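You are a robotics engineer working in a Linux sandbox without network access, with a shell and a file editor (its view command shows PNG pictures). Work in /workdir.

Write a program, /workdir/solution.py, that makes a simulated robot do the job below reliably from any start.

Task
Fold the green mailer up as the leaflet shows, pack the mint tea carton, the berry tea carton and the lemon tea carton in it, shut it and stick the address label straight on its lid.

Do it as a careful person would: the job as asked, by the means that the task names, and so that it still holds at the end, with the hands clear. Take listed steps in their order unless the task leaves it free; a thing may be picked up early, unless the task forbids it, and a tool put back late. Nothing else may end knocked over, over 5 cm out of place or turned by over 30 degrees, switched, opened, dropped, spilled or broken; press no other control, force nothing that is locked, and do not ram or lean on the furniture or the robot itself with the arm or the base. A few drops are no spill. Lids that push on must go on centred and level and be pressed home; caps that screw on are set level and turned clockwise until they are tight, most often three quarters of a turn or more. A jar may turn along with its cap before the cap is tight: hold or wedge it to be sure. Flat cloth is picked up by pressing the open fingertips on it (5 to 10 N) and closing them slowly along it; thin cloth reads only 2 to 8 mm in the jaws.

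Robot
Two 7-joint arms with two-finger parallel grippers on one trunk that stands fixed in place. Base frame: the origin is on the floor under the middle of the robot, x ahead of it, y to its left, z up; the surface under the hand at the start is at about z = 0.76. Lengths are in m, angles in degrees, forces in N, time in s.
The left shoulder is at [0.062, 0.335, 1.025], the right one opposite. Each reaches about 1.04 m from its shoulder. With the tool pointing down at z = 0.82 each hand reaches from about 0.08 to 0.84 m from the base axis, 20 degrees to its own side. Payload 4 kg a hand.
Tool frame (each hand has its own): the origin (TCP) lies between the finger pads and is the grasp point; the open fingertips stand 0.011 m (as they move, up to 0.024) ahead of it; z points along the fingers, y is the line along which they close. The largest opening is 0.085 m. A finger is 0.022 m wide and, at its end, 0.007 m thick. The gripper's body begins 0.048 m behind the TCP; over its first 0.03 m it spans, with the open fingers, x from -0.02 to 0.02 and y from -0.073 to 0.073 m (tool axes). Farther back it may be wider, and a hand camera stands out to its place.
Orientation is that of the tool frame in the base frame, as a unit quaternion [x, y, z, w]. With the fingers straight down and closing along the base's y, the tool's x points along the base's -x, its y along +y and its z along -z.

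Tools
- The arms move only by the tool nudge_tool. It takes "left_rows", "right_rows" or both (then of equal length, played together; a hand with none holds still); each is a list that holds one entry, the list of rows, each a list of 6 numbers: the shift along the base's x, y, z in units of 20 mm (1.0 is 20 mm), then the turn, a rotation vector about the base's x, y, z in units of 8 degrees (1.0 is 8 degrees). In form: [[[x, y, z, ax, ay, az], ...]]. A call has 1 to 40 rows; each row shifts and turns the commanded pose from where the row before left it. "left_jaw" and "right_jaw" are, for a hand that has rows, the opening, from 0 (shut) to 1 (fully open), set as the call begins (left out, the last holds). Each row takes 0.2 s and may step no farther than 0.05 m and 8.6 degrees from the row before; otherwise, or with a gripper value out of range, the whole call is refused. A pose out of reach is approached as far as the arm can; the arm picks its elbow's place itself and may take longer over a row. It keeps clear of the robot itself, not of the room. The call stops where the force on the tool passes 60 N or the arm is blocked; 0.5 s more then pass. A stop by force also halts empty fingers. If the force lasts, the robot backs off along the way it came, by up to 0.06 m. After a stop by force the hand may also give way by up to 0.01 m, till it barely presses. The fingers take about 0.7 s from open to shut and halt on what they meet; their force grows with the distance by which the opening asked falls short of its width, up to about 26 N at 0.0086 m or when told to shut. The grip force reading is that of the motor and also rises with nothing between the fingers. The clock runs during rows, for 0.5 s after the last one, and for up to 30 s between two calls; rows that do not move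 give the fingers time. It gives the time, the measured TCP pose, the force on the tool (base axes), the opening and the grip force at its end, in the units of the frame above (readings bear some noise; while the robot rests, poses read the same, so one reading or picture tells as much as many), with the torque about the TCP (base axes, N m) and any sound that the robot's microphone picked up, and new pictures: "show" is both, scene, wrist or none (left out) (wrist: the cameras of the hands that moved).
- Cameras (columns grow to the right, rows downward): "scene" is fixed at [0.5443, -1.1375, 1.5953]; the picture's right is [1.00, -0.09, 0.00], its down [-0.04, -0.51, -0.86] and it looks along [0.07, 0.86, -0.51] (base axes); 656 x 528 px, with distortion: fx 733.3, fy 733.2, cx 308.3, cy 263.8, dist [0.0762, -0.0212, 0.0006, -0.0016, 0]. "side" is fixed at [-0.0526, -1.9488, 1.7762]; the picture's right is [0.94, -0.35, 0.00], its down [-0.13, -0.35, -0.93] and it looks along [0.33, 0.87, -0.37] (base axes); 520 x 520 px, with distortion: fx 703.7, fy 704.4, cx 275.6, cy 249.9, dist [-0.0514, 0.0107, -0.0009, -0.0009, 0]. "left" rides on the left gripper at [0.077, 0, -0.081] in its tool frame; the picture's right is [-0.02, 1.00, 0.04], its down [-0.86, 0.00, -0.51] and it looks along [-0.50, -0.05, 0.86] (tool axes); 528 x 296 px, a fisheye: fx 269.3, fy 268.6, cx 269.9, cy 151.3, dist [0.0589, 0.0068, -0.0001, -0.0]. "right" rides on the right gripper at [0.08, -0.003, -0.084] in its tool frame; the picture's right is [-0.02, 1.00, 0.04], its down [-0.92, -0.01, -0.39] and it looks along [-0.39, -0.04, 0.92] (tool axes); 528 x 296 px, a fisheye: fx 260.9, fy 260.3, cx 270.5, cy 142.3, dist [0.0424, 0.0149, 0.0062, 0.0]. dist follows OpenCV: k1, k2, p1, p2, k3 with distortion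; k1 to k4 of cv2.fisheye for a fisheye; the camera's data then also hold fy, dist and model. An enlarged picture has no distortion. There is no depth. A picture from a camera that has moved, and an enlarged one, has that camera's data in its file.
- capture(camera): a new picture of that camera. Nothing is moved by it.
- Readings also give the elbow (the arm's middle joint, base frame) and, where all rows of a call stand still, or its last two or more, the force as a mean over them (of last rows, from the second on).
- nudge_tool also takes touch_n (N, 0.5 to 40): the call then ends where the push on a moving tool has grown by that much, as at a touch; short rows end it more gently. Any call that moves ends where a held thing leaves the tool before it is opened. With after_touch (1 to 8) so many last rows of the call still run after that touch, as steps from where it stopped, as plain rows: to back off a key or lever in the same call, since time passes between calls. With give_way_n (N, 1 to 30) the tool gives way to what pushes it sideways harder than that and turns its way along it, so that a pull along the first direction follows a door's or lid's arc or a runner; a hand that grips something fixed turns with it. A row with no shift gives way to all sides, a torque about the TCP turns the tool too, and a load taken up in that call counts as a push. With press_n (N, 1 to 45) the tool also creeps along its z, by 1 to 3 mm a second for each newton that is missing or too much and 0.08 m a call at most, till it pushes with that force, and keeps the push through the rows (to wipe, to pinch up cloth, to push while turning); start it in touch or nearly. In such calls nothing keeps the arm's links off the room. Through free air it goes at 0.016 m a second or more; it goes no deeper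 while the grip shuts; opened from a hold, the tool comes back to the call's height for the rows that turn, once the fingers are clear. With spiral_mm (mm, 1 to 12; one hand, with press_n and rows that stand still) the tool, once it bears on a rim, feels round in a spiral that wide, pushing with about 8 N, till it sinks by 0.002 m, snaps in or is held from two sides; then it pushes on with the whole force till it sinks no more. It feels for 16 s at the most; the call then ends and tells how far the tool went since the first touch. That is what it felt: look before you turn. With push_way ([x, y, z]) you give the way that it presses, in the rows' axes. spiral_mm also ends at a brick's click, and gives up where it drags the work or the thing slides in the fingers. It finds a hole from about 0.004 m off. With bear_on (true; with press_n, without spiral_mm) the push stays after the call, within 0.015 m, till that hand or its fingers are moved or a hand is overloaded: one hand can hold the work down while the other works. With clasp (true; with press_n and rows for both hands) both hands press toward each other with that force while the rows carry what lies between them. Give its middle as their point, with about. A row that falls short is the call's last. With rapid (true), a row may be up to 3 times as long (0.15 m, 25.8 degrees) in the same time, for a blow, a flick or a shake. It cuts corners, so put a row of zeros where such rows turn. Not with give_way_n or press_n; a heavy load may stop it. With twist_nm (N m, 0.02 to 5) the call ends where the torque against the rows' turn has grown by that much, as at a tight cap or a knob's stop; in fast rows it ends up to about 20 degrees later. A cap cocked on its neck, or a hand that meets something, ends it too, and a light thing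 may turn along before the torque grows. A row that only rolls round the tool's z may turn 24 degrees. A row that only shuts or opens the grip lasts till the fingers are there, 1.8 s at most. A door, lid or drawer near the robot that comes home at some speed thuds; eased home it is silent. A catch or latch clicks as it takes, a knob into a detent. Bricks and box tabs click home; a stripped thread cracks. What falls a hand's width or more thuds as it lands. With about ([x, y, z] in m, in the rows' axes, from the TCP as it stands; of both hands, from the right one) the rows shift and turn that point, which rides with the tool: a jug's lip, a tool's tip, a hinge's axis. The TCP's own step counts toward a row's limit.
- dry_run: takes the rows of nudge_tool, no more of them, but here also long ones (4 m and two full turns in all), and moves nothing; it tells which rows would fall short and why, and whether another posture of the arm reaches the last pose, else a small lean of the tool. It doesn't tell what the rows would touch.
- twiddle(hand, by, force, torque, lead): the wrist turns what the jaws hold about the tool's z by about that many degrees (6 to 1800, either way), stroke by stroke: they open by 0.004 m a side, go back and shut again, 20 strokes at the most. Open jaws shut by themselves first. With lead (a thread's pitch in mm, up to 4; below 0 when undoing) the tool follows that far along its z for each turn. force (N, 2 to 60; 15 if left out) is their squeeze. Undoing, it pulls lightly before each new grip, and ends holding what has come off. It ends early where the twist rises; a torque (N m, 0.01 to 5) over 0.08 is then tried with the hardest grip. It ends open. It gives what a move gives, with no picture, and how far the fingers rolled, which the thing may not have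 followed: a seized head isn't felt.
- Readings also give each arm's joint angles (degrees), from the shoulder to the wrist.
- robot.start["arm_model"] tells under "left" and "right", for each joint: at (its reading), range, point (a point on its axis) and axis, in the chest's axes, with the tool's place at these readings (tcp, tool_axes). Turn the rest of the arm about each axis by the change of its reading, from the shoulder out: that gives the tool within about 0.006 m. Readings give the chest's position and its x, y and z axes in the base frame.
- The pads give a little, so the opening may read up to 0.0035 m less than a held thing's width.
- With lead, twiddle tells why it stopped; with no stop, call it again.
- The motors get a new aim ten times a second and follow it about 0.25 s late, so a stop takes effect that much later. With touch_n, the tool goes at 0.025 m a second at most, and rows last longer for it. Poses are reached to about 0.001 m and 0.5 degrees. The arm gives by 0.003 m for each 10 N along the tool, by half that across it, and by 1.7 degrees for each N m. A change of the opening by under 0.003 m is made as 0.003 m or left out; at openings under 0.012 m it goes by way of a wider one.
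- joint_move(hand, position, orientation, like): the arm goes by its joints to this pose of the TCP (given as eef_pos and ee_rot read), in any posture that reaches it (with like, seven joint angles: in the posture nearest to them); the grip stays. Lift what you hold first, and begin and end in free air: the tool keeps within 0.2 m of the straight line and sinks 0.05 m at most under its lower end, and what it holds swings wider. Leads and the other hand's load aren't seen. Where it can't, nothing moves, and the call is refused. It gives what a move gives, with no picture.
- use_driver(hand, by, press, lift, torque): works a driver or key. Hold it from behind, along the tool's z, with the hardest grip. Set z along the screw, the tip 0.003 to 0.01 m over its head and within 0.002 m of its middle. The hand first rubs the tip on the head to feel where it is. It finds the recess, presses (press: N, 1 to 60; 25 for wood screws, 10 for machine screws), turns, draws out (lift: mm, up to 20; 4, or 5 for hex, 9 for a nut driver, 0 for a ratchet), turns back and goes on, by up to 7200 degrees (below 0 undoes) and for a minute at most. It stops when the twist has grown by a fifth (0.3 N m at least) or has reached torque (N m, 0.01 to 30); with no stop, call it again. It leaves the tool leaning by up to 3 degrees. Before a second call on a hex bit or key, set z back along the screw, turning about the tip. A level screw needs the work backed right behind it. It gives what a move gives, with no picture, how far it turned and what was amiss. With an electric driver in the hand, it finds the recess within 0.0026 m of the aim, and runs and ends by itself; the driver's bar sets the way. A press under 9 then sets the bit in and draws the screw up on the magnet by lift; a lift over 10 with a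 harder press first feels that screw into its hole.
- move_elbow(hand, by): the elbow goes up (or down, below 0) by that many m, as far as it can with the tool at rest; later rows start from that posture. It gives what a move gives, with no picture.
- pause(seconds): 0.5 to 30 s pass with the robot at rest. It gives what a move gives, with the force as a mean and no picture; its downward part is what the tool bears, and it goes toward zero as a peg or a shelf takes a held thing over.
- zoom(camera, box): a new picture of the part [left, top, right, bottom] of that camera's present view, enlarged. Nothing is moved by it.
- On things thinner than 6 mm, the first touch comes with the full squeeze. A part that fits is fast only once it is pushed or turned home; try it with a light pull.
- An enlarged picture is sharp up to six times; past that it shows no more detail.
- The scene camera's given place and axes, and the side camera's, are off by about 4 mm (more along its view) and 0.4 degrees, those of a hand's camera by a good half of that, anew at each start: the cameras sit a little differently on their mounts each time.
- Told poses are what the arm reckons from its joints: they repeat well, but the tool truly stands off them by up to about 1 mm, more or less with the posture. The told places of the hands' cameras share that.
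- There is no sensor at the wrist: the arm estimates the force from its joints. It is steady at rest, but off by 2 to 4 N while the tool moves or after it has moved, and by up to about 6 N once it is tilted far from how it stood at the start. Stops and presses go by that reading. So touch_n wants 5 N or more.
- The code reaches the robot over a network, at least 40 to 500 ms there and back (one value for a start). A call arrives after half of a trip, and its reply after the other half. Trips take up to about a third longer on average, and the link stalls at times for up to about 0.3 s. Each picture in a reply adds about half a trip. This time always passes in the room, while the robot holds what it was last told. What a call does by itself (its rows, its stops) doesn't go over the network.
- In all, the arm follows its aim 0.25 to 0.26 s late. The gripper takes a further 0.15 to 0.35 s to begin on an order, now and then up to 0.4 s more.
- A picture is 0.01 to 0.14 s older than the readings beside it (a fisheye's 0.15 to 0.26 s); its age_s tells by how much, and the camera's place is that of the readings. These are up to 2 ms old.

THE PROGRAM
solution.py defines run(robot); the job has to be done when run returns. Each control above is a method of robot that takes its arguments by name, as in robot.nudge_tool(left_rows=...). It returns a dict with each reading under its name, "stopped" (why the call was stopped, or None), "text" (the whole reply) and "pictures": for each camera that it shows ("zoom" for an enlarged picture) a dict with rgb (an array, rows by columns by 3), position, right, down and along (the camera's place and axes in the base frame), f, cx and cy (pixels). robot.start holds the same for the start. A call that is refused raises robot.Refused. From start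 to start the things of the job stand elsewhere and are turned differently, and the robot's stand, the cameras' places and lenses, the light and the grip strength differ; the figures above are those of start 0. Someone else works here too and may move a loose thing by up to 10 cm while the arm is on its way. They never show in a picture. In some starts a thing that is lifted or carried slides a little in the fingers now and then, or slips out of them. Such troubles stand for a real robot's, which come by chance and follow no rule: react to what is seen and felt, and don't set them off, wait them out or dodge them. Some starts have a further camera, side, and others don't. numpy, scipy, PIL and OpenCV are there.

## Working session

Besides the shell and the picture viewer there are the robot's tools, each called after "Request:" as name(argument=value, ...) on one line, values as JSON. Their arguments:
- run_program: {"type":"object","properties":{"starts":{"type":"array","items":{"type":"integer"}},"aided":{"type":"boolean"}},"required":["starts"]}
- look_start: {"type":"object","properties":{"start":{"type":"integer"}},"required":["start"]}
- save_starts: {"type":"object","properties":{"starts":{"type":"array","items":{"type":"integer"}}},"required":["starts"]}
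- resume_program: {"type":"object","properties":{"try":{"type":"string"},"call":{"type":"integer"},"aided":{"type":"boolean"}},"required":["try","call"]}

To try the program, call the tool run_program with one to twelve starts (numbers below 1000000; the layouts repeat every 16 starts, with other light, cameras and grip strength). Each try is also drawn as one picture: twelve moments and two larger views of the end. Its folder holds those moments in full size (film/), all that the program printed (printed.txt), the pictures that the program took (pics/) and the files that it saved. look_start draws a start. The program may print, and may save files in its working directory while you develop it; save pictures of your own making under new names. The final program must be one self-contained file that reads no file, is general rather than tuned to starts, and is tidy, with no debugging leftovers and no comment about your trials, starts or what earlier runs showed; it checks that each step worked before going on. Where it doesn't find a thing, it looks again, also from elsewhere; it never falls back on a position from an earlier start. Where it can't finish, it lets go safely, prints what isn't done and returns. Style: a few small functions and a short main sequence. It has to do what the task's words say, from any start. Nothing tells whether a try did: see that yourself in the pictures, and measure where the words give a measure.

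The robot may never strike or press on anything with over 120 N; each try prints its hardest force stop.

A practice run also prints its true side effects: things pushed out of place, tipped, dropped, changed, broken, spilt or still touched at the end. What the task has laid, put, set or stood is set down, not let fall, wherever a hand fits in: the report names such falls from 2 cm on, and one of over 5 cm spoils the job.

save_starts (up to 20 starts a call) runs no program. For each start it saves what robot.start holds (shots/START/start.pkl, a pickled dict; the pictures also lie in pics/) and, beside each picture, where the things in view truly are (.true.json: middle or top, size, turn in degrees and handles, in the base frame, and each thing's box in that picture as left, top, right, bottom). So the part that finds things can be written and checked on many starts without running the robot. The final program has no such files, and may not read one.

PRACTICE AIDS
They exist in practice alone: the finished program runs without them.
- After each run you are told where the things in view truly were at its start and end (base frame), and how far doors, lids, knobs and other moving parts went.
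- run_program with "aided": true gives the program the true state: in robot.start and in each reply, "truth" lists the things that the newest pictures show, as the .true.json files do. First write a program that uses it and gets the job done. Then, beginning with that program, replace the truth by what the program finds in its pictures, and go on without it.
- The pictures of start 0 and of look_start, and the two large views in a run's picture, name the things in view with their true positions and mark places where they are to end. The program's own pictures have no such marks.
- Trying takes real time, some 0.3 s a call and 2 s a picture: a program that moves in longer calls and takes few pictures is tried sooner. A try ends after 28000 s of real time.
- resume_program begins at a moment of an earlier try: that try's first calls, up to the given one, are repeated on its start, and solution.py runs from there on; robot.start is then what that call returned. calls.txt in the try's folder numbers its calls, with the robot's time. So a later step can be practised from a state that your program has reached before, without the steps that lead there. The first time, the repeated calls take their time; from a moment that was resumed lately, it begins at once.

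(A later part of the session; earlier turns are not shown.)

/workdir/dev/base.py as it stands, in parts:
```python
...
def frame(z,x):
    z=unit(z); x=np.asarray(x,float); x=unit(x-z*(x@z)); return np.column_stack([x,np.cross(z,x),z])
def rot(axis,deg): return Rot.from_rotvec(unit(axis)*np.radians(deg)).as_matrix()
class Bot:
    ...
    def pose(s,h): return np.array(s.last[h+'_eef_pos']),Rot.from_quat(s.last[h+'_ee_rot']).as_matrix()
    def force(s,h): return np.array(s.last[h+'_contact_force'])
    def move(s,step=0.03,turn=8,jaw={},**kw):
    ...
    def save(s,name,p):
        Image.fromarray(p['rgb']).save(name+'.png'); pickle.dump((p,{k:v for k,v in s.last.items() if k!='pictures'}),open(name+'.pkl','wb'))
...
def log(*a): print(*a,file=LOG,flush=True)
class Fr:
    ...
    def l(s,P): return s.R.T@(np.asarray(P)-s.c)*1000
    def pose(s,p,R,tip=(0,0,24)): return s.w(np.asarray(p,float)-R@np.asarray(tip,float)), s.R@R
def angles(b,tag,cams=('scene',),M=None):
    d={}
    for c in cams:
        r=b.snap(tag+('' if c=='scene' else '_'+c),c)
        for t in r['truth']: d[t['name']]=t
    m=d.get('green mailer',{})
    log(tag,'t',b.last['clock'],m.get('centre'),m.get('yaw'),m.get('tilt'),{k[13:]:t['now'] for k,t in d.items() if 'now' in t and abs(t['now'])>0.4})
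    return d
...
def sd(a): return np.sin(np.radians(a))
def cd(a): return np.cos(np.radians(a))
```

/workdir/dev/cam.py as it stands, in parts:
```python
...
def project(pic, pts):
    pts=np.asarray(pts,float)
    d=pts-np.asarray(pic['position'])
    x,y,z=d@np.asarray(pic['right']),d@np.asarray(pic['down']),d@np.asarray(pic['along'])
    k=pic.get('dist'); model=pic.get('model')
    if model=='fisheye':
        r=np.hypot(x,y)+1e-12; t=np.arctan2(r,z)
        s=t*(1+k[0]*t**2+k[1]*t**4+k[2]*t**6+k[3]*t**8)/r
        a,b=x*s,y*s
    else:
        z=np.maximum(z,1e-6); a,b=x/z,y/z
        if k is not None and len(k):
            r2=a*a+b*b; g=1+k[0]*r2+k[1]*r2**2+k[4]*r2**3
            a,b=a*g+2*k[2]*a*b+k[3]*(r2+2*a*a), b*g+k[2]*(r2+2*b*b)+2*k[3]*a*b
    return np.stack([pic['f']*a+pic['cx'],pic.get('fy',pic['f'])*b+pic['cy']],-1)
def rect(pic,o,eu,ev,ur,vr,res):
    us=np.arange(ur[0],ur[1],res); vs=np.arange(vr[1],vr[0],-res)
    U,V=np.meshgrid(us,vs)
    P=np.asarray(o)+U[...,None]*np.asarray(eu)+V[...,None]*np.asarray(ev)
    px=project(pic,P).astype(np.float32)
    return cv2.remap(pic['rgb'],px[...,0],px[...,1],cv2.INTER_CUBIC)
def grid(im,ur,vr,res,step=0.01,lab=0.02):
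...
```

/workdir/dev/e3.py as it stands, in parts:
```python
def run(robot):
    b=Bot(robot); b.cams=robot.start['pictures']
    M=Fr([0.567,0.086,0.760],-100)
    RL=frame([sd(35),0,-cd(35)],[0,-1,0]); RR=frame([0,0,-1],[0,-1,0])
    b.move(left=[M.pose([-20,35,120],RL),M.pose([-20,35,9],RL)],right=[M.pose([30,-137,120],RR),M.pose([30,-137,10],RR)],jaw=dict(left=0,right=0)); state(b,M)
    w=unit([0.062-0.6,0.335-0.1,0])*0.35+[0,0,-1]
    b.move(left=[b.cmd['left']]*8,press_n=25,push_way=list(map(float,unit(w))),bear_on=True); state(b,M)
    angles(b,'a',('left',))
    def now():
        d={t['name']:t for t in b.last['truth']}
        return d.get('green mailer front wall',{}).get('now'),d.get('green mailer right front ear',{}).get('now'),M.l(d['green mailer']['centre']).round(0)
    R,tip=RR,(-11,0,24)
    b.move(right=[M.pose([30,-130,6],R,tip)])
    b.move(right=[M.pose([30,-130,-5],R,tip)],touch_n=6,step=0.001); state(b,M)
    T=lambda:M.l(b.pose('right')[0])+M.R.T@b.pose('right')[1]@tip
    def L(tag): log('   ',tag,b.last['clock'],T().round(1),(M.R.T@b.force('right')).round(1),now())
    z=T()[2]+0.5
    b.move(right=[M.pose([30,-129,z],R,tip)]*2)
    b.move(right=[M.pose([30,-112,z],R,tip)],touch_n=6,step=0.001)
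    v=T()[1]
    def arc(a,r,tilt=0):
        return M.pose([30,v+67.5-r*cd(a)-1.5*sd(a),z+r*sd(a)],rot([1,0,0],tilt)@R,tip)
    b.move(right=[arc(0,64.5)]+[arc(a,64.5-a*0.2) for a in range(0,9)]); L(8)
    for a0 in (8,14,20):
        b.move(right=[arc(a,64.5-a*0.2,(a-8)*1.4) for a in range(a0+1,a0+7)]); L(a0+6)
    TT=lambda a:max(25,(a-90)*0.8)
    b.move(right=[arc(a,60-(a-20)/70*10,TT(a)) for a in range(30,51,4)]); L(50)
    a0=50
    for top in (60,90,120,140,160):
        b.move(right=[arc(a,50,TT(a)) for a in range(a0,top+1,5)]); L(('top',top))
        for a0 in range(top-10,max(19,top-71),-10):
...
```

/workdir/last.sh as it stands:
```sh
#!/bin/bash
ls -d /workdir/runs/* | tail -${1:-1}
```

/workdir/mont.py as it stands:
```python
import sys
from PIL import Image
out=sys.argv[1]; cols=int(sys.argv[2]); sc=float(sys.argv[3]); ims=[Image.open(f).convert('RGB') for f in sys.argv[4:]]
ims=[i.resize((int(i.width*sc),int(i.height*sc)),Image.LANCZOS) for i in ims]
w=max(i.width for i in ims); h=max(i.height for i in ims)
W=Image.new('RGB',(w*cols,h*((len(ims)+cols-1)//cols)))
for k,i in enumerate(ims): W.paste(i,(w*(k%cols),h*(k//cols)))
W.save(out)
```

Request:
run_program(starts=[0], aided=true)

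```text
start 0: the program ran to its end; ended at 205 s after 59 calls; force stops 0; side effects: parcel is still touched; picture: runs/009_start0/film.png
truly, at the start (base frame, m): green mailer middle [0.567, 0.086, 0.761], turned -100.0 degrees; mint tea carton middle [0.446, 0.412, 0.776], turned 104.0 degrees; green mailer inside top [0.571, 0.085, 0.763], turned -100.0 degrees; berry tea carton middle [0.515, 0.448, 0.776], turned 115.0 degrees; lemon tea carton middle [0.583, 0.468, 0.776], turned -70.0 degrees; address label middle [0.535, -0.247, 0.835], turned -115.0 degrees; green mailer right front ear middle [0.463, -0.007, 0.761], turned to -0.0 degrees (shut 90.0, open 0.0); tea carton board middle [0.519, 0.431, 0.764], turned -68.0 degrees; green mailer front wall middle [0.481, 0.101, 0.761], turned to 0.0 degrees (shut 90.0, open 0.0); green mailer right outer wall middle [0.546, -0.035, 0.761], turned to -0.0 degrees (shut 90.0, open 0.0); green mailer right wall top middle [0.539, -0.072, 0.761], turned to 0.0 degrees (shut 90.0, open 0.0); green mailer right inner wall middle [0.533, -0.108, 0.761], turned to 0.0 degrees (shut 90.0, open 0.0); green mailer left front ear middle [0.501, 0.208, 0.761], turned to -0.0 degrees (shut 90.0, open 0.0); green mailer left inner wall middle [0.601, 0.279, 0.761], turned to 0.0 degrees (shut 90.0, open 0.0); green mailer left wall top middle [0.595, 0.243, 0.761], turned to 0.0 degrees (shut 90.0, open 0.0); green mailer right back ear middle [0.634, -0.037, 0.761], turned to 0.0 degrees (shut 90.0, open 0.0)
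truly, at the end (base frame, m): green mailer middle [0.569, 0.086, 0.761], turned -99.0 degrees; mint tea carton middle [0.446, 0.412, 0.776], turned 104.0 degrees; green mailer inside top [0.573, 0.085, 0.763], turned -99.0 degrees; berry tea carton middle [0.515, 0.448, 0.776], turned 115.0 degrees; lemon tea carton middle [0.583, 0.468, 0.776], turned -70.0 degrees; address label middle [0.535, -0.247, 0.835], turned -115.0 degrees; green mailer front wall middle [0.482, 0.1, 0.765], turned to 6.5 degrees (shut 90.0, open 0.0); green mailer back wall middle [0.656, 0.071, 0.761], turned to 0.0 degrees (shut 90.0, open 0.0); green mailer left back ear middle [0.672, 0.179, 0.761], turned to 0.0 degrees (shut 90.0, open 0.0); green mailer left outer wall middle [0.589, 0.207, 0.761], turned to 0.0 degrees (shut 90.0, open 0.0); green mailer right front ear middle [0.466, -0.008, 0.765], turned to -0.0 degrees (shut 90.0, open 0.0); green mailer left wall top middle [0.595, 0.243, 0.761], turned to -0.0 degrees (shut 90.0, open 0.0); green mailer right outer wall middle [0.549, -0.035, 0.761], turned to 0.1 degrees (shut 90.0, open 0.0); green mailer left front ear middle [0.501, 0.207, 0.765], turned to -0.0 degrees (shut 90.0, open 0.0); green mailer lid middle [0.741, 0.058, 0.761], turned to -0.0 degrees (shut 90.0, open 0.0); green mailer right back ear middle [0.637, -0.036, 0.761], turned to 0.1 degrees (shut 90.0, open 0.0)
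truly, parts that move: green mailer right front ear turns from 90 (shut) to 0 (open) degrees: -0 at the start, -0 to -0 on the way, -0 at the end; green mailer front wall turns from 90 (shut) to 0 (open) degrees: 0 at the start, 0 to 21.1 on the way, 6.5 at the end; green mailer right outer wall turns from 90 (shut) to 0 (open) degrees: -0 at the start, -0 to 0.1 on the way, 0.1 at the end; green mailer right wall top turns from 90 (shut) to 0 (open) degrees: 0 at the start, 0 to 0 on the way, -0 at the end; green mailer right inner wall turns from 90 (shut) to 0 (open) degrees: 0 at the start, 0 to 0 on the way, 0 at the end; green mailer left front ear turns from 90 (shut) to 0 (open) degrees: -0 at the start, -0 to -0 on the way, -0 at the end; green mailer left inner wall turns from 90 (shut) to 0 (open) degrees: 0 at the start, 0 to 0 on the way, 0 at the end; green mailer left wall top turns from 90 (shut) to 0 (open) degrees: 0 at the start, 0 to 0 on the way, -0 at the end
```

```bash
cd /workdir; cd $(./last.sh); grep -v "STOP.*force on" log.txt
```

```text
 left tip [-20.5  34.6   8.7] err [-0.5 -0.2 -0.3] F [ 2.6 -0.9 -0.2] w 0.0 | right tip [  29.9 -137.    10. ] err [-0.  -0.1  0. ] F [0.5 0.4 1.2] w 0.0 | []
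 left tip [-21.1  34.4   4.3] err [-1.3 -0.9 -4.9] F [ 2.4  0.2 26.4] w 0.0 | right tip [  30.1 -137.3   10.5] err [ 0.1 -0.4  0.5] F [0.4 0.3 1.2] w 0.0 | []
a t 6.4 [0.567, 0.086, 0.761] -100.0 0 {}
 left tip [-21.1  34.4   4.3] err [-1.3 -0.9 -4.9] F [ 2.1  0.1 26.5] w 0.0 | right tip [  30.2 -141.7    0.1] err [0. 0. 0.] F [-0.5  0.1  1.4] w 0.0 | []
    8 17.3 [  30.1 -120.9    7.1] [ 0.2 -6.9 -1.8] (5.8, -0.0, array([0., 0., 1.]))
    14 19.1 [  30.2 -119.6   13.9] [ 0.5 -7.  -2.5] (11.5, -0.0, array([0., 0., 1.]))
    20 21.1 [  30.6 -117.3   19.1] [ 1.3 -8.4 -1.8] (15.6, -0.0, array([-0.,  1.,  1.]))
    26 22.9 [  30.2 -115.2   25.3] [  2.8 -10.2   0.5] (21.1, -0.0, array([-0.,  1.,  1.]))
    50 24.8 [ 29.4 -90.2  43.5] [ 0.3 -1.3  0.3] (8.1, -0.0, array([-1.,  3.,  1.]))
    ('top', 60) 26.0 [ 29.5 -79.2  43.7] [-0.6  0.1  0.5] (8.1, -0.0, array([-1.,  3.,  1.]))
    50 26.9 [ 30.4 -86.3  39.1] [-0.7  1.3  0.5] (8.1, -0.0, array([-1.,  3.,  1.]))
    40 27.7 [ 29.7 -92.5  32.9] [-0.4  1.3  1.1] (8.1, -0.0, array([-1.,  3.,  1.]))
    30 28.5 [ 29.5 -97.1  25.4] [0.  0.3 1.6] (8.1, -0.0, array([-1.,  3.,  1.]))
    20 29.4 [  29.4 -100.5   18.1] [1.4 0.9 0.8] (5.7, -0.0, array([-1.,  3.,  1.]))
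    wait 35.1 [  29.5 -100.5   18.1] [0.9 0.7 0.9] (5.7, -0.0, array([-0.,  2.,  1.]))
    wait 55.7 [  29.6 -100.6   18.1] [1.3 0.4 0.9] (5.7, -0.0, array([-0.,  2.,  1.]))
    ('top', 90) 59.3 [ 29.3 -54.4  50.9] [-0.  -1.5  0.4] (6.4, -0.0, array([-0.,  2.,  1.]))
    80 60.2 [ 29.4 -63.2  50.1] [-0.1  1.2  0.1] (6.4, -0.0, array([-0.,  2.,  1.]))
    70 61.0 [ 29.4 -71.6  47.3] [0.5 1.7 0.6] (6.4, -0.0, array([-0.,  2.,  1.]))
    60 61.9 [ 29.5 -79.3  44.3] [-0.5  0.8 -0.6] (6.4, -0.0, array([-0.,  2.,  1.]))
    50 62.7 [ 29.6 -85.9  39.1] [0.3 1.3 0.2] (6.4, -0.0, array([-0.,  2.,  1.]))
    40 63.6 [ 29.4 -92.4  32.5] [-0.8  1.6  1.2] (6.4, -0.0, array([-0.,  2.,  1.]))
    30 64.4 [ 29.6 -97.   25.9] [-0.6  1.8  0.5] (6.4, -0.0, array([-0.,  2.,  1.]))
    20 65.3 [  29.6 -100.7   18.2] [-0.1  0.6  2.2] (5.5, -0.0, array([-0.,  2.,  1.]))
    wait 70.9 [  29.4 -101.1   18. ] [-0.5  0.4  2.2] (5.5, -0.0, array([-0.,  2.,  1.]))
    wait 91.6 [  29.4 -101.2   18. ] [-0.4  0.1  2. ] (5.5, -0.0, array([-0.,  2.,  1.]))
    ('top', 120) 96.4 [ 29.9 -29.4  43.3] [-1.5 -1.8  1.4] (6.4, -0.0, array([-0.,  2.,  1.]))
    110 98.0 [ 29.5 -36.7  46.9] [-0.5  0.4 -0.2] (6.4, -0.0, array([-0.,  2.,  1.]))
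    100 99.6 [ 29.1 -45.3  50.5] [-1.5  0.4 -0.7] (6.4, -0.0, array([-0.,  2.,  1.]))
    90 100.5 [ 29.2 -54.2  50.9] [-1.2  1.4 -0.9] (6.4, -0.0, array([-0.,  2.,  1.]))
    80 101.3 [ 29.2 -62.9  50. ] [-0.2  2.3  0.8] (6.4, -0.0, array([-0.,  2.,  1.]))
    70 102.2 [ 29.4 -70.8  47.6] [-1.9 -0.4  0.3] (6.4, -0.0, array([-0.,  2.,  1.]))
    60 103.0 [ 29.1 -79.   44.2] [-1.1  1.2  0.2] (6.4, -0.0, array([-0.,  2.,  1.]))
    50 103.9 [ 29.8 -86.4  38.4] [-0.6 -0.   0.4] (6.4, -0.0, array([-0.,  2.,  1.]))
    wait 109.5 [ 29.3 -86.5  38.7] [-0.8  0.6  0.5] (6.5, -0.0, array([-0.,  2.,  1.]))
    wait 130.2 [ 29.2 -86.5  38.7] [-0.7  0.5  0.5] (6.5, -0.0, array([-0.,  2.,  1.]))
    ('top', 140) 134.8 [ 29.  -15.8  33.5] [-0.8  0.5  0.5] (6.5, -0.0, array([-0.,  2.,  1.]))
    130 135.8 [ 29.6 -21.4  39. ] [ 0.1  0.6 -0.7] (6.5, -0.0, array([-0.,  2.,  1.]))
    120 136.8 [ 29.1 -28.5  44.3] [-0.4  0.7 -0.5] (6.5, -0.0, array([-0.,  2.,  1.]))
    110 137.6 [ 29.7 -37.4  47.5] [ 0.   0.9 -0.1] (6.5, -0.0, array([-0.,  2.,  1.]))
    100 138.4 [ 29.2 -45.1  50.3] [-0.7  1.5 -0.9] (6.5, -0.0, array([-0.,  2.,  1.]))
    90 139.3 [ 29.3 -54.2  50.6] [-1.5  0.2 -1.2] (6.5, -0.0, array([-0.,  2.,  1.]))
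    80 140.2 [ 29.5 -63.4  50.1] [-1.3  0.9  0. ] (6.5, -0.0, array([-0.,  2.,  1.]))
    70 141.0 [ 29.4 -71.6  47.3] [0.  0.9 0.1] (6.5, -0.0, array([-0.,  2.,  1.]))
    wait 146.6 [ 29.2 -71.7  47.4] [-0.2  1.6  0.3] (6.5, -0.0, array([-0.,  2.,  1.]))
    wait 167.3 [ 29.2 -71.7  47.4] [-0.3  1.5  0.2] (6.5, -0.0, array([-0.,  2.,  1.]))
    ('top', 160) 171.7 [28.4 -7.2 21.8] [-0.5  2.4  8.5] (6.5, -0.0, array([-0.,  2.,  1.]))
    150 172.6 [ 28.3 -10.5  25.5] [-0.7  1.1 -0.6] (6.5, -0.0, array([-0.,  2.,  1.]))
    140 173.5 [ 28.6 -15.4  33.5] [-0.9  0.3 -0.2] (6.5, -0.0, array([-0.,  2.,  1.]))
    130 174.5 [ 29.3 -21.5  39. ] [-0.   1.3 -0.4] (6.5, -0.0, array([-0.,  2.,  1.]))
    120 175.6 [ 28.5 -29.4  43.7] [-0.9  0.5 -0.1] (6.5, -0.0, array([-0.,  2.,  1.]))
    110 176.6 [ 29.  -37.2  47.9] [-0.1  0.2 -0.5] (6.5, -0.0, array([-0.,  2.,  1.]))
    100 177.4 [ 28.8 -45.6  50.3] [-0.9  0.4  0.2] (6.5, -0.0, array([-0.,  2.,  1.]))
    90 178.3 [ 28.8 -54.3  50.6] [ 0.1  0.8 -0.1] (6.5, -0.0, array([-0.,  2.,  1.]))
    wait 183.9 [ 28.8 -54.1  50.6] [-0.2  0.7 -0.1] (6.5, -0.0, array([-0.,  2.,  1.]))
    wait 204.6 [ 28.8 -54.1  50.6] [-0.1  0.7 -0.2] (6.5, -0.0, array([-0.,  2.,  1.]))
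```

```bash
cd /workdir; python3 - <<'E'
s=open('dev/e3.py').read()
i=s.index("    b.move(right=[arc(0,64.5)]")
s=s[:i]+'''    b.move(right=[arc(0,64.5)]+[arc(a,64.5) for a in range(0,9)]); L(8)
    for a0 in (8,20,32):
        b.move(right=[arc(a,64.5) for a in range(a0+2,a0+13,2)]); L(a0+12)
    if now()[0]<30: return
    TT=lambda a:max(45,(a-90)*0.8)
    b.move(right=[arc(44,75),arc(10,80,45)]); L('free')
    a0=10
    for top in (60,90,120,140,160):
        b.move(right=[arc(a,50,TT(a)) for a in range(a0,top+1,5)]); L(('top',top))
        for a0 in range(top-15,max(19,top-76),-15):
            b.move(right=[arc(a0,50,TT(a0))]); L(a0)
        b.last=robot.pause(seconds=5); L('wait')
        b.last=robot.pause(seconds=30); L('wait')
'''
open('dev/e3.py','w').write(s)
E
cat dev/cam.py dev/base.py dev/e3.py > solution.py
```

```text
(no output)
```

Request:
run_program(starts=[0], aided=true)

```text
start 0: the program ran to its end; ended at 23 s after 11 calls; force stops 0; side effects: parcel is still touched; picture: runs/010_start0/film.png
truly, at the start (base frame, m): green mailer middle [0.567, 0.086, 0.761], turned -100.0 degrees; mint tea carton middle [0.446, 0.412, 0.776], turned 104.0 degrees; green mailer inside top [0.571, 0.085, 0.763], turned -100.0 degrees; berry tea carton middle [0.515, 0.448, 0.776], turned 115.0 degrees; lemon tea carton middle [0.583, 0.468, 0.776], turned -70.0 degrees; address label middle [0.535, -0.247, 0.835], turned -115.0 degrees; green mailer right front ear middle [0.463, -0.007, 0.761], turned to -0.0 degrees (shut 90.0, open 0.0); tea carton board middle [0.519, 0.431, 0.764], turned -68.0 degrees; green mailer front wall middle [0.481, 0.101, 0.761], turned to 0.0 degrees (shut 90.0, open 0.0); green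 mailer right outer wall middle [0.546, -0.035, 0.761], turned to -0.0 degrees (shut 90.0, open 0.0); green mailer right wall top middle [0.539, -0.072, 0.761], turned to 0.0 degrees (shut 90.0, open 0.0); green mailer right inner wall middle [0.533, -0.108, 0.761], turned to 0.0 degrees (shut 90.0, open 0.0); green mailer left front ear middle [0.501, 0.208, 0.761], turned to -0.0 degrees (shut 90.0, open 0.0); green mailer left inner wall middle [0.601, 0.279, 0.761], turned to 0.0 degrees (shut 90.0, open 0.0); green mailer left wall top middle [0.595, 0.243, 0.761], turned to 0.0 degrees (shut 90.0, open 0.0); green mailer right back ear middle [0.634, -0.037, 0.761], turned to 0.0 degrees (shut 90.0, open 0.0)
truly, at the end (base frame, m): green mailer middle [0.567, 0.086, 0.761], turned -100.0 degrees; mint tea carton middle [0.446, 0.412, 0.776], turned 104.0 degrees; green mailer inside top [0.571, 0.085, 0.763], turned -100.0 degrees; berry tea carton middle [0.515, 0.448, 0.776], turned 115.0 degrees; lemon tea carton middle [0.583, 0.468, 0.776], turned -70.0 degrees; address label middle [0.535, -0.247, 0.835], turned -115.0 degrees; green mailer back wall middle [0.654, 0.07, 0.761], turned to 0.0 degrees (shut 90.0, open 0.0); green mailer front wall middle [0.481, 0.101, 0.761], turned to -0.0 degrees (shut 90.0, open 0.0); green mailer left back ear middle [0.671, 0.178, 0.761], turned to 0.0 degrees (shut 90.0, open 0.0); green mailer left outer wall middle [0.588, 0.206, 0.761], turned to 0.0 degrees (shut 90.0, open 0.0); green mailer right front ear middle [0.463, -0.007, 0.761], turned to -0.0 degrees (shut 90.0, open 0.0); green mailer left wall top middle [0.595, 0.243, 0.761], turned to -0.0 degrees (shut 90.0, open 0.0); green mailer left front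 ear middle [0.501, 0.208, 0.761], turned to 0.0 degrees (shut 90.0, open 0.0); green mailer lid middle [0.739, 0.056, 0.761], turned to -0.0 degrees (shut 90.0, open 0.0); green mailer right back ear middle [0.634, -0.036, 0.761], turned to 0.0 degrees (shut 90.0, open 0.0); green mailer left lid wing middle [0.756, 0.156, 0.761], turned to 0.0 degrees (shut 90.0, open 0.0)
truly, parts that move: green mailer right front ear turns from 90 (shut) to 0 (open) degrees: -0 at the start, -0 to -0 on the way, -0 at the end; green mailer front wall turns from 90 (shut) to 0 (open) degrees: 0 at the start, 0 to 5.6 on the way, -0 at the end; green mailer right outer wall turns from 90 (shut) to 0 (open) degrees: -0 at the start, -0 to -0 on the way, -0 at the end; green mailer right wall top turns from 90 (shut) to 0 (open) degrees: 0 at the start, 0 to 0 on the way, 0 at the end; green mailer right inner wall turns from 90 (shut) to 0 (open) degrees: 0 at the start, 0 to 0 on the way, 0 at the end; green mailer left front ear turns from 90 (shut) to 0 (open) degrees: -0 at the start, -0 to -0 on the way, 0 at the end; green mailer left inner wall turns from 90 (shut) to 0 (open) degrees: 0 at the start, 0 to 0 on the way, 0 at the end; green mailer left wall top turns from 90 (shut) to 0 (open) degrees: 0 at the start, 0 to 0 on the way, -0 at the end
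```

```bash
cd /workdir; cd $(./last.sh); grep -v "STOP.*force on" log.txt | tail -n +5
```

```text
    8 17.5 [  29.6 -120.5    6.9] [ 0.1 -5.6 -3. ] (5.6, -0.0, array([0., 0., 1.]))
    20 19.3 [  30.4 -114.4   22. ] [-0.  -0.4 -1.5] (-0.0, -0.0, array([0., 0., 1.]))
    32 21.2 [  30.4 -108.7   34.1] [-0.1 -1.1 -1.2] (-0.0, -0.0, array([0., 0., 1.]))
    44 23.0 [  29.7 -100.7   44.9] [ 0.3 -0.6 -0.7] (-0.0, -0.0, array([0., 0., 1.]))
```

```bash
cd /workdir; python3 - <<'E'
s=open('dev/e3.py').read()
s=s.replace("press_n=25","press_n=35").replace("64.5","62").replace("for a0 in (8,20,32):","for a0 in (8,14,20,26,32,38):").replace("range(a0+2,a0+13,2)]); L(a0+12)","range(a0+1,a0+7,1)]); L(a0+6)").replace("now()[0]<30","now()[0]<12")
open('dev/e3.py','w').write(s)
E
cat dev/cam.py dev/base.py dev/e3.py > solution.py
```

```text
(no output)
```

Request:
run_program(starts=[0], aided=true)

```text
start 0: the program ran to its end; ended at 252 s after 51 calls; force stops 0; side effects: parcel is still touched; parcel front is still touched; picture: runs/011_start0/film.png
truly, at the start (base frame, m): green mailer middle [0.567, 0.086, 0.761], turned -100.0 degrees; mint tea carton middle [0.446, 0.412, 0.776], turned 104.0 degrees; green mailer inside top [0.571, 0.085, 0.763], turned -100.0 degrees; berry tea carton middle [0.515, 0.448, 0.776], turned 115.0 degrees; lemon tea carton middle [0.583, 0.468, 0.776], turned -70.0 degrees; address label middle [0.535, -0.247, 0.835], turned -115.0 degrees; green mailer right front ear middle [0.463, -0.007, 0.761], turned to -0.0 degrees (shut 90.0, open 0.0); tea carton board middle [0.519, 0.431, 0.764], turned -68.0 degrees; green mailer front wall middle [0.481, 0.101, 0.761], turned to 0.0 degrees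 (shut 90.0, open 0.0); green mailer right outer wall middle [0.546, -0.035, 0.761], turned to -0.0 degrees (shut 90.0, open 0.0); green mailer right wall top middle [0.539, -0.072, 0.761], turned to 0.0 degrees (shut 90.0, open 0.0); green mailer right inner wall middle [0.533, -0.108, 0.761], turned to 0.0 degrees (shut 90.0, open 0.0); green mailer left front ear middle [0.501, 0.208, 0.761], turned to -0.0 degrees (shut 90.0, open 0.0); green mailer left inner wall middle [0.601, 0.279, 0.761], turned to 0.0 degrees (shut 90.0, open 0.0); green mailer left wall top middle [0.595, 0.243, 0.761], turned to 0.0 degrees (shut 90.0, open 0.0); green mailer right back ear middle [0.634, -0.037, 0.761], turned to 0.0 degrees (shut 90.0, open 0.0)
truly, at the end (base frame, m): green mailer middle [0.568, 0.086, 0.761], turned -100.0 degrees; mint tea carton middle [0.446, 0.412, 0.776], turned 104.0 degrees; green mailer inside top [0.572, 0.085, 0.763], turned -100.0 degrees; berry tea carton middle [0.515, 0.448, 0.776], turned 115.0 degrees; lemon tea carton middle [0.583, 0.468, 0.776], turned -70.0 degrees; address label middle [0.535, -0.247, 0.835], turned -115.0 degrees; green mailer front wall middle [0.512, 0.095, 0.795], turned to 84.9 degrees (shut 90.0, open 0.0); green mailer back wall middle [0.655, 0.071, 0.761], turned to 0.0 degrees (shut 90.0, open 0.0); green mailer right front ear middle [0.485, -0.009, 0.793], turned to -20.9 degrees (shut 90.0, open 0.0); green mailer left back ear middle [0.671, 0.179, 0.762], turned to 0.3 degrees (shut 90.0, open 0.0); green mailer left outer wall middle [0.588, 0.207, 0.762], turned to 0.6 degrees (shut 90.0, open 0.0); green mailer left front ear middle [0.521, 0.203, 0.793], turned to -20.9 degrees (shut 90.0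, open 0.0); green mailer left wall top middle [0.594, 0.244, 0.762], turned to -0.0 degrees (shut 90.0, open 0.0); green mailer right outer wall middle [0.547, -0.035, 0.762], turned to 0.2 degrees (shut 90.0, open 0.0); green mailer lid middle [0.74, 0.057, 0.761], turned to -0.0 degrees (shut 90.0, open 0.0); green mailer right back ear middle [0.635, -0.036, 0.761], turned to 0.1 degrees (shut 90.0, open 0.0)
truly, parts that move: green mailer right front ear turns from 90 (shut) to 0 (open) degrees: -0 at the start, -39.8 to -0 on the way, -20.9 at the end; green mailer front wall turns from 90 (shut) to 0 (open) degrees: 0 at the start, 0 to 148.9 on the way, 84.9 at the end; green mailer right outer wall turns from 90 (shut) to 0 (open) degrees: -0 at the start, -0 to 0.3 on the way, 0.2 at the end; green mailer right wall top turns from 90 (shut) to 0 (open) degrees: 0 at the start, 0 to 0 on the way, -0 at the end; green mailer right inner wall turns from 90 (shut) to 0 (open) degrees: 0 at the start, 0 to 0 on the way, 0 at the end; green mailer left front ear turns from 90 (shut) to 0 (open) degrees: -0 at the start, -39.8 to -0 on the way, -20.9 at the end; green mailer left inner wall turns from 90 (shut) to 0 (open) degrees: 0 at the start, 0 to 0 on the way, 0 at the end; green mailer left wall top turns from 90 (shut) to 0 (open) degrees: 0 at the start, 0 to 0 on the way, -0 at the end
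```

```bash
cd /workdir; cd $(./last.sh); grep -v "STOP.*force on" log.txt | tail -n +5
```

```text
    8 17.9 [  29.2 -120.6    7.5] [-0.6 -9.1 -2.3] (6.2, -0.0, array([0., 0., 1.]))
    14 19.7 [  29.5 -119.7   14.3] [-1.7 -9.  -3.4] (11.9, -0.0, array([0., 0., 1.]))
    20 21.6 [  29.6 -118.2   19.7] [-0.6 -9.3 -3.7] (16.6, -0.0, array([0., 0., 1.]))
    26 23.4 [  29.4 -116.    26.6] [-0.2 -9.1 -1.6] (22.6, -0.0, array([0., 0., 1.]))
    32 25.3 [  29.4 -113.3   32.4] [  1.  -10.6  -0.3] (28.0, -0.0, array([0., 0., 1.]))
    38 27.2 [  29.2 -109.4   38.9] [  0.3 -10.    0.9] (34.2, -0.0, array([0., 0., 1.]))
    44 29.1 [  29.7 -105.    44.5] [  1.2 -11.    2.1] (40.3, -0.0, array([0., 0., 1.]))
    free 31.9 [  29.9 -132.    16. ] [-1.6  2.   2.4] (15.8, -0.0, array([0., 0., 1.]))
    ('top', 60) 34.8 [ 30.3 -81.   43.5] [-0.2 -3.4 -4.4] (57.3, -0.0, array([0., 0., 1.]))
    45 35.6 [ 30.4 -89.3  36.8] [ 0.   1.1 -0.8] (45.6, -0.0, array([0., 0., 1.]))
    30 36.5 [ 29.7 -97.1  26. ] [-1.1  0.4  1.7] (33.9, -0.0, array([0., 0., 1.]))
    wait 42.1 [ 29.7 -97.1  26. ] [-1.3  0.3  1.2] (33.9, -0.0, array([0., 0., 1.]))
    wait 72.8 [ 29.7 -97.1  26.1] [-1.   0.   1.2] (33.9, -0.0, array([0., 0., 1.]))
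    ('top', 90) 76.0 [ 30.1 -56.7  52.5] [-0.5 -4.7  0. ] (87.4, -0.0, array([0., 0., 1.]))
    75 76.8 [ 29.6 -68.4  49.9] [-0.5 -0.1 -1.1] (73.8, -0.0, array([0., 0., 1.]))
    60 78.4 [ 29.9 -79.2  44.6] [0.6 0.2 0.6] (60.0, -0.0, array([0., 0., 1.]))
    45 79.2 [ 29.1 -88.9  37. ] [-1.3  1.2  0.6] (46.0, -0.0, array([0., 0., 1.]))
    30 80.1 [ 29.5 -96.3  26.2] [-0.9  1.   0.2] (41.9, -0.0, array([0., 0., 1.]))
    wait 85.7 [ 29.6 -96.3  26.4] [-0.8  0.8  0.2] (41.9, -0.0, array([0., 0., 1.]))
    wait 116.4 [ 29.6 -96.3  26.4] [-1.   0.8  0.1] (41.9, -0.0, array([0., 0., 1.]))
    ('top', 120) 120.8 [ 28.9 -30.   46. ] [ 1.9 -3.   2.2] (119.2, -0.0, array([0., 0., 1.]))
    105 121.7 [ 28.6 -41.5  49.8] [ 0.1 -0.1 -0.9] (105.0, -0.0, array([0., 0., 1.]))
    90 122.5 [ 29.6 -54.4  50.9] [-1.2  0.7 -0.9] (90.1, -0.0, array([0., 0., 1.]))
    75 123.3 [ 28.8 -67.3  49.9] [0.2 0.4 0.7] (75.3, -0.0, array([0., 0., 1.]))
    60 124.2 [ 29.  -78.6  44.2] [-0.3  0.6  0.3] (60.7, -0.0, array([0., 0., 1.]))
    45 125.0 [ 29.3 -88.9  36.7] [-1.3  2.2 -0.5] (58.9, -0.0, array([0., 0., 1.]))
    wait 130.7 [ 29.  -88.9  36.5] [-1.   2.9 -0.2] (58.9, -0.0, array([0., 0., 1.]))
    wait 161.3 [ 29.  -88.9  36.5] [-1.   2.8 -0.1] (58.9, -0.0, array([0., 0., 1.]))
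    ('top', 140) 166.0 [ 28.8 -18.5  37.1] [-1.4 -7.9  9.2] (136.3, -2.7, array([0., 0., 1.]))
    125 166.8 [ 29.7 -25.1  42.2] [0.2 0.4 0.2] (126.3, -1.1, array([0., 0., 1.]))
    110 167.7 [ 29.3 -37.4  48.6] [0.4 0.9 1.2] (110.2, -1.1, array([0., 0., 1.]))
    95 168.5 [ 29.2 -49.6  50.8] [-1.3  0.8 -0.8] (95.8, -1.1, array([0., 0., 1.]))
    80 169.3 [ 29.3 -62.4  50.5] [-1.1  0.8  0.1] (81.0, -1.1, array([0., 0., 1.]))
    65 170.2 [ 29.9 -74.2  46.7] [-0.9  0.9  1.2] (69.5, -1.1, array([0., 0., 1.]))
    wait 175.8 [ 29.2 -74.6  46.9] [-0.8  1.2  0.4] (69.3, -1.1, array([0., 0., 1.]))
    wait 206.4 [ 29.1 -74.6  46.9] [-1.   1.5  0.5] (69.3, -1.1, array([0., 0., 1.]))
    ('top', 160) 211.1 [ 28.1 -17.   35.1] [  7.6 -26.   34.3] (148.9, -30.5, array([-0.,  1.,  1.]))
    145 212.1 [ 28.3 -13.7  32.8] [-0.9 -5.3  6.3] (148.4, -39.8, array([-0.,  1.,  1.]))
    130 213.0 [ 28.9 -20.8  39.9] [-1.7  0.8  0.3] (131.5, -20.9, array([-0.,  1.,  1.]))
    115 213.8 [ 29.2 -33.4  46.8] [-1.4  0.4  0.2] (114.6, -20.9, array([-0.,  1.,  1.]))
    100 214.7 [ 29.2 -45.3  50.3] [-0.2  2.1  0.3] (100.2, -20.9, array([-0.,  1.,  1.]))
    85 215.7 [ 28.8 -58.5  51. ] [-0.3  0.8  0.8] (84.7, -20.9, array([-0.,  1.,  1.]))
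    wait 221.4 [ 28.8 -58.2  50.8] [-0.7  0.7  0.5] (84.9, -20.9, array([-0.,  1.,  1.]))
    wait 252.1 [ 28.9 -58.2  50.8] [-0.4  0.7  0.6] (84.9, -20.9, array([-0.,  1.,  1.]))
```

```bash
cd /workdir
sed -n 28,38p runs/011_start0/calls.txt; cat > dev/e4.py <<'E'
def run(robot):
    b=Bot(robot)
    M=Fr([0.567,0.086,0.760],-100)
    RR=frame([0,0,-1],[0,-1,0])
    angles(b,'a',('left',))
    def now():
        d={t['name']:t for t in b.last['truth']}
        return d.get('green mailer front wall',{}).get('now'),d.get('green mailer right front ear',{}).get('now'),M.l(d['green mailer']['centre']).round(0)
    R,tip=RR,(-11,0,24)
    T=lambda:M.l(b.pose('right')[0])+M.R.T@b.pose('right')[1]@tip
    def L(tag): log('   ',tag,b.last['clock'],T().round(1),(M.R.T@b.force('right')).round(1),now())
    z=0.5; v=-121.3
    def arc(a,r=50,tilt=45):
        return M.pose([30,v+67.5-r*cd(a)-1.5*sd(a),z+r*sd(a)],rot([1,0,0],tilt)@R,tip)
    for hold in (0,0,0,3,10,30,0,0):
        b.move(right=[arc(a) for a in range(50,131,10)]); L('top')
        if hold: b.last=robot.pause(seconds=hold); L(('held',hold))
        b.move(right=[arc(a) for a in range(120,49,-10)]); L('free')
E
cat dev/cam.py dev/base.py dev/e4.py > solution.py
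```

```text
28 120.8 s nudge_tool
29 121.7 s nudge_tool
30 122.5 s nudge_tool
31 123.3 s nudge_tool
32 124.2 s nudge_tool
33 125.0 s nudge_tool
34 130.7 s pause
35 161.3 s pause
36 166.0 s nudge_tool
37 166.8 s nudge_tool
38 167.7 s nudge_tool
```

Request:
resume_program(try="011_start0", call=34, aided=true)

```text
start 0: the program ran to its end; ended at 214 s after 20 calls; force stops 0; side effects: parcel is still touched; picture: runs/012_start0/film.png
truly, at the start (base frame, m): green mailer middle [0.567, 0.086, 0.761], turned -100.0 degrees; mint tea carton middle [0.446, 0.412, 0.776], turned 104.0 degrees; green mailer inside top [0.571, 0.085, 0.763], turned -100.0 degrees; berry tea carton middle [0.515, 0.448, 0.776], turned 115.0 degrees; lemon tea carton middle [0.583, 0.468, 0.776], turned -70.0 degrees; address label middle [0.535, -0.247, 0.835], turned -115.0 degrees; green mailer right front ear middle [0.463, -0.007, 0.761], turned to -0.0 degrees (shut 90.0, open 0.0); tea carton board middle [0.519, 0.431, 0.764], turned -68.0 degrees; green mailer front wall middle [0.481, 0.101, 0.761], turned to 0.0 degrees (shut 90.0, open 0.0); green mailer right outer wall middle [0.546, -0.035, 0.761], turned to -0.0 degrees (shut 90.0, open 0.0); green mailer right wall top middle [0.539, -0.072, 0.761], turned to 0.0 degrees (shut 90.0, open 0.0); green mailer right inner wall middle [0.533, -0.108, 0.761], turned to 0.0 degrees (shut 90.0, open 0.0); green mailer left front ear middle [0.501, 0.208, 0.761], turned to -0.0 degrees (shut 90.0, open 0.0); green mailer left inner wall middle [0.601, 0.279, 0.761], turned to 0.0 degrees (shut 90.0, open 0.0); green mailer left wall top middle [0.595, 0.243, 0.761], turned to 0.0 degrees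 (shut 90.0, open 0.0); green mailer right back ear middle [0.634, -0.037, 0.761], turned to 0.0 degrees (shut 90.0, open 0.0)
truly, at the end (base frame, m): green mailer middle [0.567, 0.086, 0.761], turned -100.0 degrees; mint tea carton middle [0.446, 0.412, 0.776], turned 104.0 degrees; green mailer inside top [0.571, 0.085, 0.763], turned -100.0 degrees; berry tea carton middle [0.515, 0.448, 0.776], turned 115.0 degrees; lemon tea carton middle [0.583, 0.468, 0.776], turned -70.0 degrees; address label middle [0.535, -0.247, 0.835], turned -115.0 degrees; green mailer front wall middle [0.506, 0.096, 0.794], turned to 77.1 degrees (shut 90.0, open 0.0); green mailer back wall middle [0.654, 0.071, 0.761], turned to 0.0 degrees (shut 90.0, open 0.0); green mailer left back ear middle [0.671, 0.178, 0.761], turned to 0.0 degrees (shut 90.0, open 0.0); green mailer left outer wall middle [0.588, 0.206, 0.761], turned to 0.0 degrees (shut 90.0, open 0.0); green mailer right front ear middle [0.488, -0.011, 0.793], turned to -0.0 degrees (shut 90.0, open 0.0); green mailer left front ear middle [0.525, 0.203, 0.793], turned to -0.0 degrees (shut 90.0, open 0.0); green mailer left wall top middle [0.594, 0.243, 0.761], turned to -0.0 degrees (shut 90.0, open 0.0); green mailer lid middle [0.739, 0.056, 0.761], turned to -0.0 degrees (shut 90.0, open 0.0); green mailer right outer wall middle [0.546, -0.035, 0.761], turned to 0.0 degrees (shut 90.0, open 0.0); green mailer right back ear middle [0.634, -0.036, 0.761], turned to 0.0 degrees (shut 90.0, open 0.0)
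truly, parts that move: green mailer right front ear turns from 90 (shut) to 0 (open) degrees: -0 at the start, -0 to -0 on the way, -0 at the end; green mailer front wall turns from 90 (shut) to 0 (open) degrees: 0 at the start, 0 to 130.4 on the way, 77.1 at the end; green mailer right outer wall turns from 90 (shut) to 0 (open) degrees: -0 at the start, -0 to -0 on the way, 0 at the end; green mailer right wall top turns from 90 (shut) to 0 (open) degrees: 0 at the start, 0 to 0 on the way, -0 at the end; green mailer right inner wall turns from 90 (shut) to 0 (open) degrees: 0 at the start, 0 to 0 on the way, 0 at the end; green mailer left front ear turns from 90 (shut) to 0 (open) degrees: -0 at the start, -0 to -0 on the way, -0 at the end; green mailer left inner wall turns from 90 (shut) to 0 (open) degrees: 0 at the start, 0 to 0 on the way, 0 at the end; green mailer left wall top turns from 90 (shut) to 0 (open) degrees: 0 at the start, 0 to 0 on the way, -0 at the end
```

```bash
cd /workdir; cd $(./last.sh); grep -v "STOP.*force on" log.txt
```

```text
a t 130.7 [0.567, 0.086, 0.761] -100.0 0 {'front wall': 58.9}
    top 133.5 [ 29.9 -23.1  40.1] [-1.  -3.2  3.5] (129.8, -0.0, array([0., 0., 1.]))
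    free 135.7 [ 30.3 -87.   39.3] [-1.1  1.9  1.4] (64.8, -0.0, array([0., 0., 1.]))
    top 138.2 [ 29.5 -23.7  40. ] [-1.4 -2.4  2.4] (129.2, -0.0, array([0., 0., 1.]))
    free 140.4 [ 30.2 -87.1  39. ] [-1.6  1.7  0.8] (67.6, -0.0, array([0., 0., 1.]))
    top 142.8 [ 29.5 -23.3  39.7] [-2.5 -2.5  1.8] (129.9, -0.0, array([0., 0., 1.]))
    free 145.1 [ 30.1 -87.   39.3] [-1.4  1.5 -0.4] (69.7, -0.0, array([0., 0., 1.]))
    top 147.5 [ 29.1 -23.4  39.4] [-0.4 -2.8  0.7] (129.7, -0.0, array([0., 0., 1.]))
    ('held', 3) 151.2 [ 29.9 -23.6  39.5] [-0.5 -2.5  0.9] (129.7, -0.0, array([0., 0., 1.]))
    free 153.4 [ 29.4 -87.1  39.1] [-1.7  3.4  0.6] (75.0, -0.0, array([0., 0., 1.]))
    top 155.9 [ 30.  -23.   39.6] [-0.2 -2.   3.7] (130.2, -0.0, array([0., 0., 1.]))
    ('held', 10) 166.5 [ 30.1 -23.   39.6] [-0.8 -1.8  3. ] (130.2, -0.0, array([0., 0., 1.]))
    free 168.8 [ 30.2 -87.3  38.4] [-0.8  3.2 -0.4] (77.0, -0.0, array([0., 0., 1.]))
    top 171.2 [ 29.9 -23.1  39.5] [-0.4 -3.1  2.2] (130.2, -0.0, array([0., 0., 1.]))
    ('held', 30) 201.8 [ 29.9 -23.3  39.6] [-0.7 -2.3  2.3] (130.0, -0.0, array([0., 0., 1.]))
    free 204.1 [ 29.9 -87.1  38.4] [-1.   1.5  0.4] (77.0, -0.0, array([0., 0., 1.]))
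    top 206.5 [ 29.6 -23.4  40.2] [-0.4 -2.9  3.4] (129.5, -0.0, array([0., 0., 1.]))
    free 208.8 [ 30.2 -86.9  39.3] [0.1 1.7 0.9] (77.0, -0.0, array([0., 0., 1.]))
    top 211.2 [ 29.2 -23.1  39.3] [-2.4 -1.7  2.2] (130.4, -0.0, array([0., 0., 1.]))
    free 213.5 [ 30.1 -87.1  38.4] [-0.8  2.   0.8] (77.1, -0.0, array([0., 0., 1.]))
```

```bash
cd /workdir
cat > /tmp/top.py <<'E'
import sys; sys.path.insert(0,'dev')
from cam import *; import pickle,json
from PIL import Image
for s in range(16):
    d=pickle.load(open(f'shots/{s}/start.pkl','rb'))
    z=[t for t in json.load(open(f'shots/{s}/pics/000_scene.true.json'))['things'] if t['name']=='green mailer'][0]['foot_top_z'][0]
    ur=(-0.6,0.6); vr=(0.1,1.1); res=0.003
    im=rect(d['pictures']['scene'],[0,0,z],[0,-1,0],[1,0,0],ur,vr,res)
    im=grid(im,ur,vr,res,0.1,0.2); cv2.putText(im,str(s),(350,320),0,0.8,(255,255,0),2)
    Image.fromarray(im).save(f'/tmp/t{s:02d}.png')
    print(s,d['pictures']['scene']['position'],list(d['pictures']),d['left_eef_pos'],d['right_eef_pos'],d['left_joint angles'][6],d['right_joint angles'][6])
E
python3 /tmp/top.py; python3 mont.py pics/a.png 4 1 /tmp/t??.png
```

```text
0 [ 0.5443 -1.1375  1.5953] ['scene', 'right', 'left', 'side'] [0.4259, 0.4086, 1.0736] [0.3762, -0.0095, 1.0632] -160.6 135.3
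1 [ 0.1644 -0.9189  1.4012] ['scene', 'right', 'left', 'side'] [0.4914, 0.2325, 1.051] [0.4787, -0.2577, 1.0507] 150.0 143.2
2 [ 0.4444 -0.465   1.7223] ['scene', 'right', 'left', 'side'] [0.4374, 0.4657, 1.0926] [0.3746, -0.0312, 1.1006] -152.4 136.7
3 [0.4124 0.1072 1.9385] ['scene', 'right', 'left', 'side'] [0.5438, 0.554, 1.0051] [0.4566, -0.0493, 1.0152] -137.8 138.8
4 [ 0.4095 -0.904   1.4766] ['scene', 'right', 'left', 'side'] [0.4743, 0.2658, 1.051] [0.4427, -0.1241, 1.0448] 158.3 141.7
5 [ 0.4432 -0.6271  1.6851] ['scene', 'right', 'left', 'side'] [0.5177, 0.3464, 1.0353] [0.4524, -0.0816, 1.0672] 145.8 140.6
6 [ 0.0641 -0.6989  1.5612] ['scene', 'right', 'left', 'side'] [0.5139, 0.1767, 1.0227] [0.4359, -0.1461, 1.1038] 143.1 144.9
7 [ 0.4502 -0.6387  1.7   ] ['scene', 'right', 'left', 'side'] [0.4398, 0.3195, 1.0754] [0.3751, -0.0326, 1.0393] 137.6 135.4
8 [ 0.333  -0.868   1.4222] ['scene', 'right', 'left', 'side'] [0.486, 0.3958, 1.0018] [0.3738, -0.0423, 1.0328] -143.1 135.2
9 [0.1032 0.6555 1.5321] ['scene', 'right', 'left', 'side'] [0.5061, 0.3835, 1.024] [0.5212, -0.153, 0.9943] -152.8 142.6
10 [ 0.469  -0.8915  1.4517] ['scene', 'right', 'left', 'side'] [0.3854, 0.2517, 1.1106] [0.525, -0.1372, 1.005] 130.5 141.9
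11 [ 0.3702 -0.795   1.5061] ['scene', 'right', 'left', 'side'] [0.4145, 0.5379, 1.1082] [0.3747, 0.0351, 1.0806] -141.6 131.3
12 [ 0.8516 -0.5117  1.7277] ['scene', 'right', 'left', 'side'] [0.4168, 0.349, 1.0795] [0.4536, -0.0751, 1.079] 139.2 141.7
13 [ 0.4781 -0.5829  1.7641] ['scene', 'right', 'left', 'side'] [0.4462, 0.3844, 1.0592] [0.375, -0.0177, 1.0599] -163.4 134.7
14 [ 0.3272 -0.7919  1.5022] ['scene', 'right', 'left', 'side'] [0.4986, 0.3916, 1.0475] [0.3761, 0.0033, 1.0947] -161.9 134.4
15 [ 0.3199 -0.8085  1.4417] ['scene', 'right', 'left', 'side'] [0.5158, 0.3828, 1.0147] [0.3727, -0.0502, 1.0961] -159.7 137.6
```

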